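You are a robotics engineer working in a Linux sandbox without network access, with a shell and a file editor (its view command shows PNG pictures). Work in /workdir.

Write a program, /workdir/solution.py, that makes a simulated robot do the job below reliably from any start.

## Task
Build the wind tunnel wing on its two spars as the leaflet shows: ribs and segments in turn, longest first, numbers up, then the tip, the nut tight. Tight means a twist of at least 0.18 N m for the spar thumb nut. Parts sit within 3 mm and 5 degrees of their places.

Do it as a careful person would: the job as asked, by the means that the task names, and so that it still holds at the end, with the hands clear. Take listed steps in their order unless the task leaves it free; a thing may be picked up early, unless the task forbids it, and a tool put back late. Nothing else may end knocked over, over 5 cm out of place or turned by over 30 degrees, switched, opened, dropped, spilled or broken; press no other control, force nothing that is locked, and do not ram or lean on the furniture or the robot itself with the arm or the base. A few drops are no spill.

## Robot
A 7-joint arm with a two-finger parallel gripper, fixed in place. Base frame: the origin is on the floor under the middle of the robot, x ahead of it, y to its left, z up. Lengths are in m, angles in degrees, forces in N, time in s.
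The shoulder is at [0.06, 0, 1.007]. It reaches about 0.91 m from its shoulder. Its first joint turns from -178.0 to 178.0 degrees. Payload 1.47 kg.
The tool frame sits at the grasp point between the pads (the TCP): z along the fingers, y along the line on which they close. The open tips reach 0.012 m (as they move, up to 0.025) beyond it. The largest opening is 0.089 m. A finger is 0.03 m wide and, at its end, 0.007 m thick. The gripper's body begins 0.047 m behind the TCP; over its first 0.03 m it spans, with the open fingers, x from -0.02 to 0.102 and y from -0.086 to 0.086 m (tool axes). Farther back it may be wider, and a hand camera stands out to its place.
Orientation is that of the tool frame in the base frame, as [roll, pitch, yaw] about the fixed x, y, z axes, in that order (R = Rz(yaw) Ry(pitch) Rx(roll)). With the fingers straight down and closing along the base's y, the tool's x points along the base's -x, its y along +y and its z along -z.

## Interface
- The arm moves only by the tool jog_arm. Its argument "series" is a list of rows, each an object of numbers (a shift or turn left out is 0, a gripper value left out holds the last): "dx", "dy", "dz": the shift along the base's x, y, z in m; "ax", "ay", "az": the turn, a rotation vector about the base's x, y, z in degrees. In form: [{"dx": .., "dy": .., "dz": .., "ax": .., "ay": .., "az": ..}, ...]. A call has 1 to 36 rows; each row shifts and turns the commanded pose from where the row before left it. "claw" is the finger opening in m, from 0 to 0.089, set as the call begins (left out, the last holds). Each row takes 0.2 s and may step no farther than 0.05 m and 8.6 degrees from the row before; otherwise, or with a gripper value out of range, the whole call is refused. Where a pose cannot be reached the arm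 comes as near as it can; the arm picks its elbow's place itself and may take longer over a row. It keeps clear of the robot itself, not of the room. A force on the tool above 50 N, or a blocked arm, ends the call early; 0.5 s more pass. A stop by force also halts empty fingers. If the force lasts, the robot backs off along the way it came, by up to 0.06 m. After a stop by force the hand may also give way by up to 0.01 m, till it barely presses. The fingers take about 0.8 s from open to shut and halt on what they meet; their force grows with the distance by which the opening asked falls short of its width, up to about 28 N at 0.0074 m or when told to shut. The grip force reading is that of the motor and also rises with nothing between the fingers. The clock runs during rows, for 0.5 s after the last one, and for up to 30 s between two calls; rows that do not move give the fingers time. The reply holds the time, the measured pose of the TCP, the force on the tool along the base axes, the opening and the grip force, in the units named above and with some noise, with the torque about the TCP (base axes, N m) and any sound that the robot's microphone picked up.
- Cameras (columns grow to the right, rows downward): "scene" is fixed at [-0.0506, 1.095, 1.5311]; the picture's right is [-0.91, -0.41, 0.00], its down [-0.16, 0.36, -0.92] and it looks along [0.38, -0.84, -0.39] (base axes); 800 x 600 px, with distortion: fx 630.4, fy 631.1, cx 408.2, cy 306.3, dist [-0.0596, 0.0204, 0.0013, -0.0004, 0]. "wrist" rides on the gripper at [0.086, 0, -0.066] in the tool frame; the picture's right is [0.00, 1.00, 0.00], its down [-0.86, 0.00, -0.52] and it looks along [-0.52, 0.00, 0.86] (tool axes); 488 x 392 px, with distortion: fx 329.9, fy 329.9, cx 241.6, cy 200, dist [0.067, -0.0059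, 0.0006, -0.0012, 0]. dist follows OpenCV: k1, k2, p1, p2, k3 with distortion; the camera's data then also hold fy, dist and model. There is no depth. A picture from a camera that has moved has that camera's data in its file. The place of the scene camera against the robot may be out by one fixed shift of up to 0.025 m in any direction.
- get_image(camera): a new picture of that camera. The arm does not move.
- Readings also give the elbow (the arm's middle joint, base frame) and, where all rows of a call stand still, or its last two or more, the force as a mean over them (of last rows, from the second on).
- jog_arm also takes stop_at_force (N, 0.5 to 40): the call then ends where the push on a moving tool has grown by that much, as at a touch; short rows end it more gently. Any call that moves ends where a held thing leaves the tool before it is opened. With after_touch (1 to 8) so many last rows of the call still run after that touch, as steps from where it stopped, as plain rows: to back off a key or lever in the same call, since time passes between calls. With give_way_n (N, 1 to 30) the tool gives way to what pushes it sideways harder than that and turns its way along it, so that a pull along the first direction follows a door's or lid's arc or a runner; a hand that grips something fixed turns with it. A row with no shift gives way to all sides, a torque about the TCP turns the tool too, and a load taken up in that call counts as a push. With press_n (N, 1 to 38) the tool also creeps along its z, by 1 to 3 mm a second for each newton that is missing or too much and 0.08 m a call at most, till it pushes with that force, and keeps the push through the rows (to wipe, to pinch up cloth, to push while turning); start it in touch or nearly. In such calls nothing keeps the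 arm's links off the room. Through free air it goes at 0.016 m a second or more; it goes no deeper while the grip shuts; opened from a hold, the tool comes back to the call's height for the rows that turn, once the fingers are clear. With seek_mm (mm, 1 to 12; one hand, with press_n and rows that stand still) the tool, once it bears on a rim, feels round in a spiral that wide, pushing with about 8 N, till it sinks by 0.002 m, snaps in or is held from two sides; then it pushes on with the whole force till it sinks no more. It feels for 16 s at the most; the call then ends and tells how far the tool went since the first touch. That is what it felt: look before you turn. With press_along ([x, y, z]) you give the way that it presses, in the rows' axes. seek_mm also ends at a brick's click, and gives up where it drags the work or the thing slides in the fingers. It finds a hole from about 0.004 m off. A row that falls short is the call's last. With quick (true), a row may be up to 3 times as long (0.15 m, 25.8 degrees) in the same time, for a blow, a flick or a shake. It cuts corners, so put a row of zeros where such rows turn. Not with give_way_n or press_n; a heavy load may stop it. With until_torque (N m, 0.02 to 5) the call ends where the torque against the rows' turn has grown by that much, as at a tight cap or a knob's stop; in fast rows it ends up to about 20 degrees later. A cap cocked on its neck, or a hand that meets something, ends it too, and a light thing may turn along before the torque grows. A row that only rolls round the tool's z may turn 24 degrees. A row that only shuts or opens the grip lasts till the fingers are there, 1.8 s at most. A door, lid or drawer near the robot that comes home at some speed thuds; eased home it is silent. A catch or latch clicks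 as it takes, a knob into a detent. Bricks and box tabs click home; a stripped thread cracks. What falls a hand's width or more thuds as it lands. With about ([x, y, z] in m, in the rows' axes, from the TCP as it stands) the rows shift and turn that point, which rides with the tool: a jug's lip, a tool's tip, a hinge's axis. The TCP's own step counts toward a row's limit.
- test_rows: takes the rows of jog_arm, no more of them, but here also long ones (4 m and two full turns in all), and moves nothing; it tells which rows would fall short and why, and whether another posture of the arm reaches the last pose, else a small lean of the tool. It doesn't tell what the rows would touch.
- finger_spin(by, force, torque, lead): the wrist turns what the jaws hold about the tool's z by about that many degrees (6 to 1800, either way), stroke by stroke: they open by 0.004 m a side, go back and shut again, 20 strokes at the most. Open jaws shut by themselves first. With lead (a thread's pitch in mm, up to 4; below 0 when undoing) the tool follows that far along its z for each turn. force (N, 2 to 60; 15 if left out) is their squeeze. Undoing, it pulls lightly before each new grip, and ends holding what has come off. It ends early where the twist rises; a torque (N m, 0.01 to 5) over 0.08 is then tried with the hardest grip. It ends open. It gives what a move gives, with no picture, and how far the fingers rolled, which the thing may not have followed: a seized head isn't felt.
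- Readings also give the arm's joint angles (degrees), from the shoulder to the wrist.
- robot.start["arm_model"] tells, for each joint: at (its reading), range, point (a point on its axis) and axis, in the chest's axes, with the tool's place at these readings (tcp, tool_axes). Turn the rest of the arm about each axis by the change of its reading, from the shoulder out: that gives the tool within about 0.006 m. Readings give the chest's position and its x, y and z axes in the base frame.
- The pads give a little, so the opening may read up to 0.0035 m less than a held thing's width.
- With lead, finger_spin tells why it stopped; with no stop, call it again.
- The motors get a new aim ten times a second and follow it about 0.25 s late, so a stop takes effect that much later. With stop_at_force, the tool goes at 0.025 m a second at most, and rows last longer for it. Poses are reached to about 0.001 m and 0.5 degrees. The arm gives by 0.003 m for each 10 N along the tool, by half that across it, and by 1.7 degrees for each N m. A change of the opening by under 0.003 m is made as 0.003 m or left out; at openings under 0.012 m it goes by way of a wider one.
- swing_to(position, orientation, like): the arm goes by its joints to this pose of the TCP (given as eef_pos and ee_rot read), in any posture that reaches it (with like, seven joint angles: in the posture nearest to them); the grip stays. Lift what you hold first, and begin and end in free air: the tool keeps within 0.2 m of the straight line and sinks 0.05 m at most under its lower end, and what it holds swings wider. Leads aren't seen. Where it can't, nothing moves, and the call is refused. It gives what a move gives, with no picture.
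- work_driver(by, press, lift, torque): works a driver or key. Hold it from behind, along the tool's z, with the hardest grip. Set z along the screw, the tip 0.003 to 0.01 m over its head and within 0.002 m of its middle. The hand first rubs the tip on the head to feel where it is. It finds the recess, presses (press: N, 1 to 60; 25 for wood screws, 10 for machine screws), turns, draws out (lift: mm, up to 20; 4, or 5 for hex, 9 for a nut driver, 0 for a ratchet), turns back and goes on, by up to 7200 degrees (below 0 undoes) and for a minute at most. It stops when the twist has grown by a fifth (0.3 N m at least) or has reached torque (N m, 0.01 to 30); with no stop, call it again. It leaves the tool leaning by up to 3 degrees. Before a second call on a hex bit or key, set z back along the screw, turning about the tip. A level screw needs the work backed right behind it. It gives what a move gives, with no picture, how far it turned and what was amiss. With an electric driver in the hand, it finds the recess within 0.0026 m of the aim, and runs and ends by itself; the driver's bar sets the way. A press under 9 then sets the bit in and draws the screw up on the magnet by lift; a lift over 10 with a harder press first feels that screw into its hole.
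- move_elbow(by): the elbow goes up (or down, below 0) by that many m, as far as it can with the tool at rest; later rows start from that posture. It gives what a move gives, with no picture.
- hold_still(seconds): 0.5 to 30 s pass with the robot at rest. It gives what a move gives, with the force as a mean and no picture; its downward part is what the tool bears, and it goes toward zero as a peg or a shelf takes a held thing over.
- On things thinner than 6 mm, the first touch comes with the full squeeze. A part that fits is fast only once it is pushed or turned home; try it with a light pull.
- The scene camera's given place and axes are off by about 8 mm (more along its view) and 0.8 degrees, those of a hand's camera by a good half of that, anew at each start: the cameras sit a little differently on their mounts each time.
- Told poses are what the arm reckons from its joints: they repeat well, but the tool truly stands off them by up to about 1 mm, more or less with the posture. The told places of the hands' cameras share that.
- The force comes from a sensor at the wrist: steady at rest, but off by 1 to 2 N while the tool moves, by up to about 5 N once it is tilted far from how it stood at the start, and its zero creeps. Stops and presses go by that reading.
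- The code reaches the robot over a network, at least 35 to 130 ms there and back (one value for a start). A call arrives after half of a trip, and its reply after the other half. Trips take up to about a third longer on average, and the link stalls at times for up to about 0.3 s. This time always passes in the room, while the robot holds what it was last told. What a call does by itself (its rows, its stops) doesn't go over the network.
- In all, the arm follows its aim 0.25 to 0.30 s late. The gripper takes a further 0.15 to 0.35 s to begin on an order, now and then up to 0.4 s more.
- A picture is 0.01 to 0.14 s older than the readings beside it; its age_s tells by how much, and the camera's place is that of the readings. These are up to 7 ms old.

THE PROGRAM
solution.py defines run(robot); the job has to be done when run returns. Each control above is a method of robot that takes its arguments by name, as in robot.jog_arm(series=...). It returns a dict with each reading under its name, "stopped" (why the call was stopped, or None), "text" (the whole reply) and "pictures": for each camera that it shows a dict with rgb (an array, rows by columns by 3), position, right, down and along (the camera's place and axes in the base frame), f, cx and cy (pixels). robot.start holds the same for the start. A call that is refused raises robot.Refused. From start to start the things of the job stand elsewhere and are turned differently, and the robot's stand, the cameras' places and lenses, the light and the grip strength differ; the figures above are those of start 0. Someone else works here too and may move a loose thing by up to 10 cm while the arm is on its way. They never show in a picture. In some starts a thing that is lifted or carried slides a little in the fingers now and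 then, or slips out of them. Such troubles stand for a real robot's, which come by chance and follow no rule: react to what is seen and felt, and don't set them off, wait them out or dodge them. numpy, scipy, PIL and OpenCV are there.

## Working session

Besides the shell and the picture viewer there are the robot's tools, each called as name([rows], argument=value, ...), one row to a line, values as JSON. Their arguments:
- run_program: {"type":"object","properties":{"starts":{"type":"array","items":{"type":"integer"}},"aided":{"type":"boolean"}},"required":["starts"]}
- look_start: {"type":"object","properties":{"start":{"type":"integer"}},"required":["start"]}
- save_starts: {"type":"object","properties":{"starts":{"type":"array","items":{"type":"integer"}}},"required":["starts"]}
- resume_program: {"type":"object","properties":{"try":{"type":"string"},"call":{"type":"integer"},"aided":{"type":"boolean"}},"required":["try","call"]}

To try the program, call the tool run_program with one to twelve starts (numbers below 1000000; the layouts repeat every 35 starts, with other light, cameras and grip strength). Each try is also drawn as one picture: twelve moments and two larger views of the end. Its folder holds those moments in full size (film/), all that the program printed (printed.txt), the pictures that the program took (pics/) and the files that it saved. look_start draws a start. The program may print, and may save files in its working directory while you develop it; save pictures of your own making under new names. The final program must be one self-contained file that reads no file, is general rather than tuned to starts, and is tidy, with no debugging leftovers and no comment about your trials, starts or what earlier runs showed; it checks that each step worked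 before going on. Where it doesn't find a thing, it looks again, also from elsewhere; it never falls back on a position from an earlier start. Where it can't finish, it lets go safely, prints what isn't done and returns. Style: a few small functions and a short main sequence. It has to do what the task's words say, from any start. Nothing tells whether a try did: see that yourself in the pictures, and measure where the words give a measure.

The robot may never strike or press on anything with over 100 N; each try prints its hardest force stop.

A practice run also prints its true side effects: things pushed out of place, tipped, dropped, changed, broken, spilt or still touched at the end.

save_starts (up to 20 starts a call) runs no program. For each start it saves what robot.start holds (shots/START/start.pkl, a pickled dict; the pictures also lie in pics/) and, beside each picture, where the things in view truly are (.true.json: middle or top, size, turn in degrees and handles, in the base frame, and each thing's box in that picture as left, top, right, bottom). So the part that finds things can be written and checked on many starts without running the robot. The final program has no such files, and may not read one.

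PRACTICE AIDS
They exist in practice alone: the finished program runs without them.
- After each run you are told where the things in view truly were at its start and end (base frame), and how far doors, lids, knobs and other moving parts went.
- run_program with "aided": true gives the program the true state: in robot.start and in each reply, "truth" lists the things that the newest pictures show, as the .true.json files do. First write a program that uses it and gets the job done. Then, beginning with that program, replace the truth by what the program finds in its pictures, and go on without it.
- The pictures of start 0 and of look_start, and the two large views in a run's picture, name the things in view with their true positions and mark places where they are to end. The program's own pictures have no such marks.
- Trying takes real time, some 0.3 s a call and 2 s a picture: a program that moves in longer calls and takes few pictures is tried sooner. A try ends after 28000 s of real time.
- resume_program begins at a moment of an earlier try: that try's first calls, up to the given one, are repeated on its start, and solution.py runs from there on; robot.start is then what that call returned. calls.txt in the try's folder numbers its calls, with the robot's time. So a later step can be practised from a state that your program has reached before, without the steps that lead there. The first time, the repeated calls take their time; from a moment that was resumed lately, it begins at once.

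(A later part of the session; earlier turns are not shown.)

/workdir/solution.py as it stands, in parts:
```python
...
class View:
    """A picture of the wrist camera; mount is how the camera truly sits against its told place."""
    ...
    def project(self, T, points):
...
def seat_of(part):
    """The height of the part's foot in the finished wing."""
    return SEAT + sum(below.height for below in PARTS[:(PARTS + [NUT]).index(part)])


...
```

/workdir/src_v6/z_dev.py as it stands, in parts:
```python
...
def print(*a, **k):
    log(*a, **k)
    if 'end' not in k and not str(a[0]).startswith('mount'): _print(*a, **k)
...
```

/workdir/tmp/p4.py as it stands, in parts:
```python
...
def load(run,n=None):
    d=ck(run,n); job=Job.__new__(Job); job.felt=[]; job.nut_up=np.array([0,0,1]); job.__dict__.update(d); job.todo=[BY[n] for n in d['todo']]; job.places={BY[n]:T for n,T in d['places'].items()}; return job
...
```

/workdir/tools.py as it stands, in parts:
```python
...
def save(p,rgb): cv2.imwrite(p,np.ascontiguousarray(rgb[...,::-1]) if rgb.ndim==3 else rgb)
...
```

run_program(starts=[292,293,294,295,296,297,298,299,300,301,302,303])

```text
start 292: the program ran to its end; ended at 1537 s after 866 calls; force stops 0; side effects: none; picture: runs/045_start292/film.png
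truly, at the start (base frame, m): first wing rib middle [0.438, 0.282, 0.746], turned -3.0 degrees; first wing segment middle [0.476, -0.136, 0.74], turned 108.0 degrees; second wing rib middle [0.444, 0.4, 0.746], turned -3.0 degrees; second wing segment middle [0.428, -0.374, 0.741], turned 2.0 degrees; third wing rib middle [0.429, 0.106, 0.746], turned -3.0 degrees; third wing segment middle [0.431, -0.258, 0.74], turned -3.0 degrees; fourth wing rib middle [0.435, 0.223, 0.746], turned -3.0 degrees; fourth wing segment middle [0.438, -0.435, 0.74], turned -3.0 degrees; fifth wing rib middle [0.426, 0.047, 0.746], turned -3.0 degrees; fifth wing segment middle [0.62, 0.18, 0.74], turned 86.0 degrees; sixth wing rib middle [0.432, 0.164, 0.746], turned -3.0 degrees; sixth wing segment middle [0.421, -0.32, 0.74], turned -3.0 degrees; seventh wing rib middle [0.441, 0.341, 0.746], turned -3.0 degrees; seventh wing segment middle [0.575, -0.162, 0.74], turned 102.0 degrees; wing tip middle [0.447, -0.02, 0.736], turned 5.0 degrees; spar thumb nut middle [0.583, -0.274, 0.737], turned -15.0 degrees
truly, at the end (base frame, m): first wing rib middle [0.602, -0.02, 0.75], turned -90.0 degrees; first wing segment middle [0.601, -0.02, 0.763], turned -90.0 degrees; second wing rib middle [0.601, -0.018, 0.776], turned -90.0 degrees; second wing segment middle [0.602, -0.018, 0.789], turned -90.0 degrees; third wing rib middle [0.601, -0.016, 0.802], turned -90.0 degrees; third wing segment middle [0.601, -0.016, 0.815], turned -91.0 degrees; fourth wing rib middle [0.601, -0.015, 0.828], turned -89.0 degrees; fourth wing segment middle [0.601, -0.014, 0.841], turned -90.0 degrees; fifth wing rib middle [0.6, -0.012, 0.854], turned -90.0 degrees; fifth wing segment middle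 [0.601, -0.012, 0.867], turned -91.0 degrees; sixth wing rib middle [0.601, -0.011, 0.88], turned -90.0 degrees; sixth wing segment middle [0.601, -0.01, 0.893], turned -90.0 degrees; seventh wing rib middle [0.601, -0.008, 0.906], turned -90.0 degrees; seventh wing segment middle [0.601, -0.009, 0.919], turned -90.0 degrees; wing tip middle [0.601, -0.006, 0.935], turned -90.0 degrees; spar thumb nut middle [0.601, 0.015, 0.948], turned 78.0 degrees
segment 151: it is no longer where it was

start 293: the program ran to its end; ended at 1394 s after 773 calls; force stops 0; side effects: none; picture: runs/045_start293/film.png
truly, at the start (base frame, m): first wing rib middle [0.586, 0.279, 0.746], turned 0.0 degrees; first wing segment middle [0.627, -0.133, 0.74], turned 1.0 degrees; second wing rib middle [0.585, 0.397, 0.746], turned 0.0 degrees; second wing segment middle [0.581, -0.369, 0.741], turned 0.0 degrees; third wing rib middle [0.587, 0.102, 0.746], turned 0.0 degrees; third wing segment middle [0.688, -0.222, 0.74], turned 6.0 degrees; fourth wing rib middle [0.586, 0.22, 0.746], turned 0.0 degrees; fourth wing segment middle [0.623, -0.449, 0.74], turned 18.0 degrees; fifth wing rib middle [0.587, 0.043, 0.746], turned 0.0 degrees; fifth wing segment middle [0.54, -0.022, 0.741], turned -6.0 degrees; sixth wing rib middle [0.586, 0.161, 0.746], turned 0.0 degrees; sixth wing segment middle [0.54, -0.289, 0.74], turned -18.0 degrees; seventh wing rib middle [0.586, 0.338, 0.746], turned 0.0 degrees; seventh wing segment middle [0.716, -0.327, 0.74], turned -107.0 degrees; wing tip middle [0.492, 0.182, 0.736], turned 90.0 degrees; spar thumb nut middle [0.512, -0.162, 0.737], turned 133.0 degrees
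truly, at the end (base frame, m): first wing rib middle [0.75, -0.021, 0.75], turned -92.0 degrees; first wing segment middle [0.751, -0.02, 0.763], turned -91.0 degrees; second wing rib middle [0.751, -0.018, 0.776], turned -91.0 degrees; second wing segment middle [0.751, -0.019, 0.789], turned -90.0 degrees; third wing rib middle [0.751, -0.017, 0.802], turned -90.0 degrees; third wing segment middle [0.752, -0.016, 0.815], turned -90.0 degrees; fourth wing rib middle [0.751, -0.014, 0.828], turned -90.0 degrees; fourth wing segment middle [0.751, -0.014, 0.841], turned -90.0 degrees; fifth wing rib middle [0.752, -0.012, 0.854], turned -90.0 degrees; fifth wing segment middle [0.751, -0.013, 0.867], turned -90.0 degrees; sixth wing rib middle [0.751, -0.01, 0.88], turned -90.0 degrees; sixth wing segment middle [0.751, -0.01, 0.893], turned -90.0 degrees; seventh wing rib middle [0.751, -0.009, 0.906], turned -89.0 degrees; seventh wing segment middle [0.751, -0.009, 0.919], turned -90.0 degrees; wing tip middle [0.751, -0.006, 0.935], turned -90.0 degrees; spar thumb nut middle [0.751, 0.015, 0.948], turned 161.0 degrees

start 294: the program ran to its end; ended at 1362 s after 778 calls; force stops 0; side effects: none; picture: runs/045_start294/film.png
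truly, at the start (base frame, m): first wing rib middle [0.574, 0.249, 0.746], turned 3.0 degrees; first wing segment middle [0.617, -0.153, 0.74], turned -175.0 degrees; second wing rib middle [0.568, 0.367, 0.746], turned 3.0 degrees; second wing segment middle [0.627, -0.371, 0.741], turned -1.0 degrees; third wing rib middle [0.582, 0.072, 0.746], turned 3.0 degrees; third wing segment middle [0.565, -0.239, 0.74], turned 10.0 degrees; fourth wing rib middle [0.577, 0.19, 0.746], turned 3.0 degrees; fourth wing segment middle [0.534, -0.439, 0.74], turned -18.0 degrees; fifth wing rib middle [0.585, 0.014, 0.746], turned 3.0 degrees; fifth wing segment middle [0.574, -0.089, 0.741], turned -8.0 degrees; sixth wing rib middle [0.579, 0.131, 0.746], turned 3.0 degrees; sixth wing segment middle [0.715, -0.269, 0.74], turned 149.0 degrees; seventh wing rib middle [0.571, 0.308, 0.746], turned 3.0 degrees; seventh wing segment middle [0.538, -0.319, 0.74], turned 7.0 degrees; wing tip middle [0.738, 0.151, 0.736], turned -53.0 degrees; spar thumb nut middle [0.759, -0.191, 0.737], turned -115.0 degrees
truly, at the end (base frame, m): first wing rib middle [0.752, -0.021, 0.75], turned -89.0 degrees; first wing segment middle [0.751, -0.02, 0.763], turned -90.0 degrees; second wing rib middle [0.751, -0.018, 0.776], turned -90.0 degrees; second wing segment middle [0.751, -0.018, 0.789], turned -90.0 degrees; third wing rib middle [0.751, -0.016, 0.802], turned -90.0 degrees; third wing segment middle [0.752, -0.016, 0.815], turned -89.0 degrees; fourth wing rib middle [0.751, -0.014, 0.828], turned -89.0 degrees; fourth wing segment middle [0.751, -0.014, 0.841], turned -89.0 degrees; fifth wing rib middle [0.751, -0.013, 0.854], turned -92.0 degrees; fifth wing segment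 middle [0.751, -0.012, 0.867], turned -90.0 degrees; sixth wing rib middle [0.751, -0.01, 0.88], turned -90.0 degrees; sixth wing segment middle [0.751, -0.01, 0.893], turned -90.0 degrees; seventh wing rib middle [0.751, -0.008, 0.906], turned -89.0 degrees; seventh wing segment middle [0.751, -0.009, 0.919], turned -91.0 degrees; wing tip middle [0.751, -0.006, 0.935], turned -90.0 degrees; spar thumb nut middle [0.751, 0.015, 0.948], turned -2.0 degrees

start 295: the program ran to its end; ended at 1484 s after 787 calls; force stops 0; side effects: none; picture: runs/045_start295/film.png
truly, at the start (base frame, m): first wing rib middle [0.509, 0.238, 0.746], turned 3.0 degrees; first wing segment middle [0.547, -0.243, 0.74], turned 179.0 degrees; second wing rib middle [0.503, 0.355, 0.746], turned 3.0 degrees; second wing segment middle [0.557, -0.421, 0.741], turned 0.0 degrees; third wing rib middle [0.519, 0.061, 0.746], turned 3.0 degrees; third wing segment middle [0.528, -0.295, 0.74], turned 1.0 degrees; fourth wing rib middle [0.513, 0.179, 0.746], turned 3.0 degrees; fourth wing segment middle [0.517, -0.489, 0.74], turned -12.0 degrees; fifth wing rib middle [0.522, 0.002, 0.746], turned 3.0 degrees; fifth wing segment middle [0.504, -0.135, 0.74], turned -159.0 degrees; sixth wing rib middle [0.516, 0.12, 0.746], turned 3.0 degrees; sixth wing segment middle [0.492, -0.361, 0.74], turned 3.0 degrees; seventh wing rib middle [0.506, 0.296, 0.746], turned 3.0 degrees; seventh wing segment middle [0.639, -0.364, 0.74], turned -8.0 degrees; wing tip middle [0.699, 0.066, 0.736], turned 157.0 degrees; spar thumb nut middle [0.717, -0.232, 0.737], turned -130.0 degrees
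truly, at the end (base frame, m): first wing rib middle [0.701, -0.07, 0.75], turned -90.0 degrees; first wing segment middle [0.701, -0.07, 0.763], turned -90.0 degrees; second wing rib middle [0.701, -0.068, 0.776], turned -90.0 degrees; second wing segment middle [0.701, -0.068, 0.789], turned -90.0 degrees; third wing rib middle [0.701, -0.066, 0.802], turned -90.0 degrees; third wing segment middle [0.701, -0.066, 0.815], turned -90.0 degrees; fourth wing rib middle [0.701, -0.064, 0.828], turned -90.0 degrees; fourth wing segment middle [0.701, -0.064, 0.841], turned -90.0 degrees; fifth wing rib middle [0.701, -0.062, 0.854], turned -90.0 degrees; fifth wing segment middle [0.701, -0.062, 0.867], turned -90.0 degrees; sixth wing rib middle [0.701, -0.06, 0.88], turned -90.0 degrees; sixth wing segment middle [0.701, -0.06, 0.893], turned -90.0 degrees; seventh wing rib middle [0.701, -0.058, 0.906], turned -90.0 degrees; seventh wing segment middle [0.701, -0.059, 0.919], turned -90.0 degrees; wing tip middle [0.701, -0.056, 0.935], turned -90.0 degrees; spar thumb nut middle [0.701, -0.035, 0.948], turned -152.0 degrees

start 296: the program ran to its end; ended at 1447 s after 819 calls; force stops 0; side effects: none; picture: runs/045_start296/film.png
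truly, at the start (base frame, m): first wing rib middle [0.591, 0.227, 0.746], turned -3.0 degrees; first wing segment middle [0.564, -0.181, 0.74], turned 4.0 degrees; second wing rib middle [0.597, 0.345, 0.746], turned -3.0 degrees; second wing segment middle [0.581, -0.419, 0.741], turned 0.0 degrees; third wing rib middle [0.582, 0.05, 0.746], turned -3.0 degrees; third wing segment middle [0.567, -0.247, 0.74], turned 174.0 degrees; fourth wing rib middle [0.588, 0.168, 0.746], turned -3.0 degrees; fourth wing segment middle [0.649, -0.508, 0.74], turned 148.0 degrees; fifth wing rib middle [0.579, -0.009, 0.746], turned -3.0 degrees; fifth wing segment middle [0.598, -0.112, 0.74], turned 14.0 degrees; sixth wing rib middle [0.585, 0.109, 0.746], turned -3.0 degrees; sixth wing segment middle [0.591, -0.317, 0.74], turned -6.0 degrees; seventh wing rib middle [0.594, 0.286, 0.746], turned -3.0 degrees; seventh wing segment middle [0.724, -0.354, 0.74], turned -150.0 degrees; wing tip middle [0.727, 0.057, 0.736], turned -21.0 degrees; spar thumb nut middle [0.716, -0.269, 0.737], turned 127.0 degrees
truly, at the end (base frame, m): first wing rib middle [0.751, -0.071, 0.75], turned -91.0 degrees; first wing segment middle [0.752, -0.07, 0.763], turned -90.0 degrees; second wing rib middle [0.751, -0.068, 0.776], turned -89.0 degrees; second wing segment middle [0.751, -0.069, 0.789], turned -90.0 degrees; third wing rib middle [0.752, -0.066, 0.802], turned -89.0 degrees; third wing segment middle [0.751, -0.067, 0.815], turned -90.0 degrees; fourth wing rib middle [0.751, -0.065, 0.828], turned -90.0 degrees; fourth wing segment middle [0.751, -0.064, 0.841], turned -91.0 degrees; fifth wing rib middle [0.751, -0.063, 0.854], turned -90.0 degrees; fifth wing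 segment middle [0.751, -0.062, 0.867], turned -92.0 degrees; sixth wing rib middle [0.751, -0.06, 0.88], turned -90.0 degrees; sixth wing segment middle [0.75, -0.06, 0.893], turned -90.0 degrees; seventh wing rib middle [0.751, -0.058, 0.906], turned -89.0 degrees; seventh wing segment middle [0.751, -0.058, 0.919], turned -89.0 degrees; wing tip middle [0.75, -0.055, 0.935], turned -90.0 degrees; spar thumb nut middle [0.751, -0.035, 0.948], turned -149.0 degrees

start 297: the program ran to its end; ended at 1598 s after 955 calls; force stops 0; side effects: none; picture: runs/045_start297/film.png
truly, at the start (base frame, m): first wing rib middle [0.467, 0.194, 0.746], turned 2.0 degrees; first wing segment middle [0.591, -0.255, 0.74], turned 8.0 degrees; second wing rib middle [0.464, 0.312, 0.746], turned 2.0 degrees; second wing segment middle [0.465, -0.471, 0.741], turned 1.0 degrees; third wing rib middle [0.472, 0.017, 0.746], turned 2.0 degrees; third wing segment middle [0.601, -0.345, 0.74], turned -178.0 degrees; fourth wing rib middle [0.469, 0.135, 0.746], turned 2.0 degrees; fourth wing segment middle [0.518, -0.539, 0.74], turned 8.0 degrees; fifth wing rib middle [0.474, -0.042, 0.746], turned 2.0 degrees; fifth wing segment middle [0.5, -0.18, 0.741], turned 11.0 degrees; sixth wing rib middle [0.47, 0.076, 0.746], turned 2.0 degrees; sixth wing segment middle [0.631, -0.452, 0.74], turned 147.0 degrees; seventh wing rib middle [0.465, 0.253, 0.746], turned 2.0 degrees; seventh wing segment middle [0.473, -0.304, 0.74], turned 94.0 degrees; wing tip middle [0.445, -0.11, 0.736], turned -3.0 degrees; spar thumb nut middle [0.565, -0.118, 0.737], turned -155.0 degrees
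truly, at the end (base frame, m): first wing rib middle [0.651, -0.12, 0.75], turned -91.0 degrees; first wing segment middle [0.651, -0.12, 0.763], turned -91.0 degrees; second wing rib middle [0.651, -0.118, 0.776], turned -91.0 degrees; second wing segment middle [0.65, -0.118, 0.789], turned -92.0 degrees; third wing rib middle [0.651, -0.117, 0.802], turned -91.0 degrees; third wing segment middle [0.652, -0.116, 0.815], turned -90.0 degrees; fourth wing rib middle [0.651, -0.114, 0.828], turned -90.0 degrees; fourth wing segment middle [0.652, -0.114, 0.841], turned -90.0 degrees; fifth wing rib middle [0.651, -0.112, 0.854], turned -90.0 degrees; fifth wing segment middle [0.651, -0.112, 0.867], turned -89.0 degrees; sixth wing rib middle [0.651, -0.111, 0.88], turned -90.0 degrees; sixth wing segment middle [0.652, -0.11, 0.893], turned -90.0 degrees; seventh wing rib middle [0.651, -0.108, 0.906], turned -90.0 degrees; seventh wing segment middle [0.651, -0.108, 0.919], turned -90.0 degrees; wing tip middle [0.651, -0.106, 0.935], turned -90.0 degrees; spar thumb nut middle [0.651, -0.085, 0.948], turned -98.0 degrees
segment 124: it was lost or held up on the way
rib 106: it was lost or held up on the way

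start 298: the program ran to its end; ended at 1433 s after 814 calls; force stops 0; side effects: none; picture: runs/045_start298/film.png
truly, at the start (base frame, m): first wing rib middle [0.538, 0.189, 0.746], turned -3.0 degrees; first wing segment middle [0.542, -0.185, 0.74], turned 1.0 degrees; second wing rib middle [0.545, 0.306, 0.746], turned -3.0 degrees; second wing segment middle [0.531, -0.419, 0.741], turned 0.0 degrees; third wing rib middle [0.528, 0.012, 0.746], turned -3.0 degrees; third wing segment middle [0.526, -0.307, 0.74], turned -4.0 degrees; fourth wing rib middle [0.535, 0.13, 0.746], turned -3.0 degrees; fourth wing segment middle [0.53, -0.514, 0.74], turned -26.0 degrees; fifth wing rib middle [0.525, -0.047, 0.746], turned -3.0 degrees; fifth wing segment middle [0.573, -0.112, 0.741], turned 7.0 degrees; sixth wing rib middle [0.532, 0.071, 0.746], turned -3.0 degrees; sixth wing segment middle [0.589, -0.358, 0.74], turned -179.0 degrees; seventh wing rib middle [0.542, 0.248, 0.746], turned -3.0 degrees; seventh wing segment middle [0.585, -0.243, 0.74], turned -10.0 degrees; wing tip middle [0.701, -0.224, 0.736], turned 107.0 degrees; spar thumb nut middle [0.716, -0.348, 0.737], turned -50.0 degrees
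truly, at the end (base frame, m): first wing rib middle [0.702, -0.071, 0.75], turned -89.0 degrees; first wing segment middle [0.701, -0.071, 0.763], turned -89.0 degrees; second wing rib middle [0.701, -0.069, 0.776], turned -89.0 degrees; second wing segment middle [0.702, -0.068, 0.789], turned -88.0 degrees; third wing rib middle [0.701, -0.066, 0.802], turned -89.0 degrees; third wing segment middle [0.701, -0.067, 0.815], turned -90.0 degrees; fourth wing rib middle [0.701, -0.065, 0.828], turned -90.0 degrees; fourth wing segment middle [0.701, -0.064, 0.841], turned -90.0 degrees; fifth wing rib middle [0.701, -0.062, 0.854], turned -90.0 degrees; fifth wing segment middle [0.701, -0.063, 0.867], turned -90.0 degrees; sixth wing rib middle [0.701, -0.061, 0.88], turned -90.0 degrees; sixth wing segment middle [0.701, -0.06, 0.893], turned -90.0 degrees; seventh wing rib middle [0.701, -0.058, 0.906], turned -90.0 degrees; seventh wing segment middle [0.701, -0.058, 0.919], turned -90.0 degrees; wing tip middle [0.701, -0.056, 0.935], turned -90.0 degrees; spar thumb nut middle [0.701, -0.035, 0.948], turned 73.0 degrees

start 299: the program ran to its end; ended at 1424 s after 801 calls; force stops 0; side effects: none; picture: runs/045_start299/film.png
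truly, at the start (base frame, m): first wing rib middle [0.515, 0.292, 0.746], turned -1.0 degrees; first wing segment middle [0.729, -0.311, 0.74], turned -103.0 degrees; second wing rib middle [0.517, 0.41, 0.746], turned -1.0 degrees; second wing segment middle [0.513, -0.346, 0.741], turned -5.0 degrees; third wing rib middle [0.512, 0.115, 0.746], turned -1.0 degrees; third wing segment middle [0.441, -0.109, 0.74], turned 94.0 degrees; fourth wing rib middle [0.514, 0.233, 0.746], turned -1.0 degrees; fourth wing segment middle [0.507, -0.438, 0.74], turned 14.0 degrees; fifth wing rib middle [0.511, 0.056, 0.746], turned -1.0 degrees; fifth wing segment middle [0.543, -0.102, 0.74], turned 154.0 degrees; sixth wing rib middle [0.513, 0.174, 0.746], turned -1.0 degrees; sixth wing segment middle [0.483, -0.281, 0.74], turned 169.0 degrees; seventh wing rib middle [0.516, 0.351, 0.746], turned -1.0 degrees; seventh wing segment middle [0.71, -0.174, 0.74], turned -23.0 degrees; wing tip middle [0.557, -0.011, 0.736], turned -6.0 degrees; spar thumb nut middle [0.513, -0.215, 0.737], turned 15.0 degrees
truly, at the end (base frame, m): first wing rib middle [0.701, -0.02, 0.75], turned -90.0 degrees; first wing segment middle [0.702, -0.02, 0.763], turned -90.0 degrees; second wing rib middle [0.701, -0.019, 0.776], turned -90.0 degrees; second wing segment middle [0.702, -0.019, 0.789], turned -89.0 degrees; third wing rib middle [0.701, -0.017, 0.802], turned -89.0 degrees; third wing segment middle [0.702, -0.017, 0.815], turned -90.0 degrees; fourth wing rib middle [0.702, -0.015, 0.828], turned -89.0 degrees; fourth wing segment middle [0.701, -0.015, 0.841], turned -90.0 degrees; fifth wing rib middle [0.701, -0.012, 0.854], turned -90.0 degrees; fifth wing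 segment middle [0.701, -0.012, 0.867], turned -90.0 degrees; sixth wing rib middle [0.701, -0.01, 0.88], turned -90.0 degrees; sixth wing segment middle [0.7, -0.01, 0.893], turned -90.0 degrees; seventh wing rib middle [0.701, -0.008, 0.906], turned -90.0 degrees; seventh wing segment middle [0.701, -0.008, 0.919], turned -92.0 degrees; wing tip middle [0.701, -0.006, 0.935], turned -90.0 degrees; spar thumb nut middle [0.701, 0.015, 0.948], turned 94.0 degrees

start 300: the program ran to its end; ended at 1796 s after 956 calls; force stops 0; side effects: none; picture: runs/045_start300/film.png
truly, at the start (base frame, m): first wing rib middle [0.49, 0.235, 0.746], turned 2.0 degrees; first wing segment middle [0.569, -0.227, 0.74], turned 0.0 degrees; second wing rib middle [0.487, 0.353, 0.746], turned 2.0 degrees; second wing segment middle [0.507, -0.407, 0.741], turned -1.0 degrees; third wing rib middle [0.495, 0.058, 0.746], turned 2.0 degrees; third wing segment middle [0.524, -0.3, 0.74], turned 4.0 degrees; fourth wing rib middle [0.492, 0.176, 0.746], turned 2.0 degrees; fourth wing segment middle [0.484, -0.487, 0.74], turned 18.0 degrees; fifth wing rib middle [0.497, -0.001, 0.746], turned 2.0 degrees; fifth wing segment middle [0.463, -0.126, 0.74], turned -162.0 degrees; sixth wing rib middle [0.493, 0.117, 0.746], turned 2.0 degrees; sixth wing segment middle [0.483, -0.356, 0.74], turned -1.0 degrees; seventh wing rib middle [0.488, 0.294, 0.746], turned 2.0 degrees; seventh wing segment middle [0.567, -0.119, 0.74], turned 86.0 degrees; wing tip middle [0.676, -0.311, 0.736], turned -24.0 degrees; spar thumb nut middle [0.385, -0.292, 0.737], turned 141.0 degrees
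truly, at the end (base frame, m): first wing rib middle [0.652, -0.07, 0.75], turned -88.0 degrees; first wing segment middle [0.652, -0.07, 0.763], turned -88.0 degrees; second wing rib middle [0.651, -0.068, 0.776], turned -88.0 degrees; second wing segment middle [0.651, -0.069, 0.789], turned -89.0 degrees; third wing rib middle [0.651, -0.067, 0.802], turned -89.0 degrees; third wing segment middle [0.651, -0.066, 0.815], turned -90.0 degrees; fourth wing rib middle [0.651, -0.064, 0.828], turned -90.0 degrees; fourth wing segment middle [0.651, -0.064, 0.841], turned -91.0 degrees; fifth wing rib middle [0.651, -0.062, 0.854], turned -91.0 degrees; fifth wing segment middle [0.651, -0.062, 0.867], turned -90.0 degrees; sixth wing rib middle [0.652, -0.06, 0.88], turned -90.0 degrees; sixth wing segment middle [0.651, -0.06, 0.893], turned -90.0 degrees; seventh wing rib middle [0.651, -0.058, 0.906], turned -90.0 degrees; seventh wing segment middle [0.651, -0.058, 0.919], turned -90.0 degrees; wing tip middle [0.652, -0.055, 0.935], turned -90.0 degrees; spar thumb nut middle [0.651, -0.035, 0.948], turned -126.0 degrees
segment 160: it is no longer where it was
segment 142: the grip did not hold
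segment 115: the grip did not hold

start 301: the program ran to its end; ended at 1387 s after 786 calls; force stops 0; side effects: none; picture: runs/045_start301/film.png
truly, at the start (base frame, m): first wing rib middle [0.531, 0.23, 0.746], turned 0.0 degrees; first wing segment middle [0.543, -0.193, 0.74], turned -9.0 degrees; second wing rib middle [0.531, 0.348, 0.746], turned 0.0 degrees; second wing segment middle [0.604, -0.398, 0.741], turned 4.0 degrees; third wing rib middle [0.531, 0.053, 0.746], turned 0.0 degrees; third wing segment middle [0.702, -0.281, 0.74], turned 46.0 degrees; fourth wing rib middle [0.531, 0.171, 0.746], turned 0.0 degrees; fourth wing segment middle [0.623, -0.485, 0.74], turned -12.0 degrees; fifth wing rib middle [0.531, -0.006, 0.746], turned 0.0 degrees; fifth wing segment middle [0.549, -0.071, 0.741], turned -9.0 degrees; sixth wing rib middle [0.531, 0.112, 0.746], turned 0.0 degrees; sixth wing segment middle [0.56, -0.312, 0.74], turned 0.0 degrees; seventh wing rib middle [0.531, 0.289, 0.746], turned 0.0 degrees; seventh wing segment middle [0.526, -0.259, 0.74], turned 174.0 degrees; wing tip middle [0.715, 0.275, 0.736], turned 86.0 degrees; spar thumb nut middle [0.435, -0.088, 0.737], turned -128.0 degrees
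truly, at the end (base frame, m): first wing rib middle [0.7, -0.071, 0.75], turned -90.0 degrees; first wing segment middle [0.701, -0.071, 0.763], turned -90.0 degrees; second wing rib middle [0.701, -0.069, 0.776], turned -90.0 degrees; second wing segment middle [0.701, -0.068, 0.789], turned -91.0 degrees; third wing rib middle [0.701, -0.066, 0.802], turned -91.0 degrees; third wing segment middle [0.701, -0.066, 0.815], turned -90.0 degrees; fourth wing rib middle [0.701, -0.065, 0.828], turned -90.0 degrees; fourth wing segment middle [0.701, -0.065, 0.841], turned -90.0 degrees; fifth wing rib middle [0.701, -0.063, 0.854], turned -89.0 degrees; fifth wing segment middle [0.701, -0.063, 0.867], turned -90.0 degrees; sixth wing rib middle [0.701, -0.06, 0.88], turned -89.0 degrees; sixth wing segment middle [0.701, -0.061, 0.893], turned -90.0 degrees; seventh wing rib middle [0.702, -0.058, 0.906], turned -90.0 degrees; seventh wing segment middle [0.701, -0.058, 0.919], turned -90.0 degrees; wing tip middle [0.702, -0.056, 0.935], turned -90.0 degrees; spar thumb nut middle [0.701, -0.035, 0.948], turned -64.0 degrees

start 302: the program ran to its end; ended at 1383 s after 793 calls; force stops 0; side effects: none; picture: runs/045_start302/film.png
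truly, at the start (base frame, m): first wing rib middle [0.605, 0.289, 0.746], turned 3.0 degrees; first wing segment middle [0.556, -0.129, 0.74], turned 1.0 degrees; second wing rib middle [0.599, 0.407, 0.746], turned 3.0 degrees; second wing segment middle [0.727, -0.37, 0.741], turned -94.0 degrees; third wing rib middle [0.614, 0.112, 0.746], turned 3.0 degrees; third wing segment middle [0.481, -0.361, 0.74], turned -86.0 degrees; fourth wing rib middle [0.608, 0.23, 0.746], turned 3.0 degrees; fourth wing segment middle [0.731, -0.146, 0.74], turned -15.0 degrees; fifth wing rib middle [0.617, 0.053, 0.746], turned 3.0 degrees; fifth wing segment middle [0.604, -0.073, 0.741], turned 6.0 degrees; sixth wing rib middle [0.611, 0.171, 0.746], turned 3.0 degrees; sixth wing segment middle [0.593, -0.352, 0.74], turned 174.0 degrees; seventh wing rib middle [0.602, 0.348, 0.746], turned 3.0 degrees; seventh wing segment middle [0.586, -0.213, 0.74], turned -28.0 degrees; wing tip middle [0.588, -0.005, 0.736], turned -2.0 degrees; spar thumb nut middle [0.658, -0.296, 0.737], turned 5.0 degrees
truly, at the end (base frame, m): first wing rib middle [0.751, -0.021, 0.75], turned -91.0 degrees; first wing segment middle [0.751, -0.02, 0.763], turned -89.0 degrees; second wing rib middle [0.751, -0.018, 0.776], turned -89.0 degrees; second wing segment middle [0.751, -0.019, 0.789], turned -89.0 degrees; third wing rib middle [0.751, -0.017, 0.802], turned -89.0 degrees; third wing segment middle [0.751, -0.016, 0.815], turned -91.0 degrees; fourth wing rib middle [0.751, -0.015, 0.828], turned -91.0 degrees; fourth wing segment middle [0.75, -0.014, 0.841], turned -90.0 degrees; fifth wing rib middle [0.751, -0.012, 0.854], turned -90.0 degrees; fifth wing segment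 middle [0.751, -0.012, 0.867], turned -90.0 degrees; sixth wing rib middle [0.751, -0.01, 0.88], turned -90.0 degrees; sixth wing segment middle [0.751, -0.01, 0.893], turned -90.0 degrees; seventh wing rib middle [0.751, -0.009, 0.906], turned -90.0 degrees; seventh wing segment middle [0.751, -0.008, 0.919], turned -90.0 degrees; wing tip middle [0.751, -0.007, 0.935], turned -90.0 degrees; spar thumb nut middle [0.751, 0.015, 0.948], turned 76.0 degrees
segment 160: it was lost or held up on the way

start 303: the program ran to its end; ended at 1534 s after 839 calls; force stops 0; side effects: none; picture: runs/045_start303/film.png
truly, at the start (base frame, m): first wing rib middle [0.522, 0.292, 0.746], turned -1.0 degrees; first wing segment middle [0.714, -0.282, 0.74], turned -72.0 degrees; second wing rib middle [0.523, 0.41, 0.746], turned -1.0 degrees; second wing segment middle [0.575, -0.323, 0.741], turned 6.0 degrees; third wing rib middle [0.52, 0.115, 0.746], turned -1.0 degrees; third wing segment middle [0.538, -0.253, 0.74], turned 178.0 degrees; fourth wing rib middle [0.521, 0.233, 0.746], turned -1.0 degrees; fourth wing segment middle [0.532, -0.441, 0.74], turned -3.0 degrees; fifth wing rib middle [0.52, 0.056, 0.746], turned -1.0 degrees; fifth wing segment middle [0.521, -0.06, 0.74], turned -10.0 degrees; sixth wing rib middle [0.521, 0.174, 0.746], turned -1.0 degrees; sixth wing segment middle [0.622, -0.148, 0.74], turned -21.0 degrees; seventh wing rib middle [0.523, 0.351, 0.746], turned -1.0 degrees; seventh wing segment middle [0.484, -0.16, 0.74], turned 106.0 degrees; wing tip middle [0.732, 0.209, 0.736], turned 97.0 degrees; spar thumb nut middle [0.466, -0.368, 0.737], turned 166.0 degrees
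truly, at the end (base frame, m): first wing rib middle [0.701, -0.02, 0.75], turned -89.0 degrees; first wing segment middle [0.702, -0.02, 0.763], turned -89.0 degrees; second wing rib middle [0.701, -0.018, 0.776], turned -89.0 degrees; second wing segment middle [0.701, -0.018, 0.789], turned -89.0 degrees; third wing rib middle [0.701, -0.016, 0.802], turned -89.0 degrees; third wing segment middle [0.701, -0.016, 0.815], turned -90.0 degrees; fourth wing rib middle [0.701, -0.015, 0.828], turned -90.0 degrees; fourth wing segment middle [0.701, -0.014, 0.841], turned -89.0 degrees; fifth wing rib middle [0.701, -0.012, 0.854], turned -89.0 degrees; fifth wing segment middle [0.701, -0.012, 0.867], turned -88.0 degrees; sixth wing rib middle [0.701, -0.011, 0.88], turned -90.0 degrees; sixth wing segment middle [0.701, -0.01, 0.893], turned -89.0 degrees; seventh wing rib middle [0.701, -0.008, 0.906], turned -89.0 degrees; seventh wing segment middle [0.701, -0.009, 0.919], turned -90.0 degrees; wing tip middle [0.701, -0.006, 0.935], turned -90.0 degrees; spar thumb nut middle [0.701, 0.015, 0.948], turned -104.0 degrees
segment 142: it is no longer where it was
```

```bash
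cd /workdir && cmp solution.py tmp/final_v6.py && ls runs/045_start297/pics | head -4; ls runs/045_start297/pics | wc -l; cat > tmp/wings.py <<'E'
import sys,glob,json,numpy as np,cv2
from PIL import Image
sys.path.insert(0,'/workdir'); import solution as S
rows=[]
for arg in sys.argv[1:]:
    run,x,y=arg.split(','); x,y=float(x),float(y); crops=[]
    files=sorted(glob.glob(f'/workdir/runs/{run}/pics/*wrist*.png')+glob.glob(f'/workdir/runs/{run}/pics/*wrist*.jpg'))
    for f in files[17:]:
        d=json.load(open(f.rsplit('.',1)[0]+'.json')); c=np.array(d['position'])
        if np.hypot(c[0]-x,c[1]-y)<0.125 and 1.0<c[2]<1.12:
            d['rgb']=np.array(Image.open(f).convert('RGB')); v=S.View(d)
            z=S.seat_of((S.PARTS+[S.NUT])[min(len(crops),15)])+0.01
            p=np.int32(v.project(np.eye(4),np.array([[x,y-0.015,z]]))[0]); r=int(0.045*330/np.linalg.norm(c-[x,y,z]))
            im=cv2.getRectSubPix(d['rgb'],(2*r,2*r),(float(p[0]),float(p[1]))); crops.append(cv2.resize(im,(200,200),interpolation=cv2.INTER_CUBIC))
    print(run,len(files),len(crops)); crops+=[np.zeros((200,200,3),np.uint8)]*(-len(crops)%8)
    rows+=[np.hstack(crops[i:i+8]) for i in range(0,len(crops),8)]
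Image.fromarray(np.vstack(rows)).save('/workdir/tmp/wings.png')
E
python3 tmp/wings.py 045_start297,0.651,-0.085 045_start300,0.651,-0.035 045_start302,0.751,0.015
```

```text
000_scene.json
000_scene.png
000_wrist.json
000_wrist.png
212
045_start297 105 18
045_start300 117 18
045_start302 93 19
```

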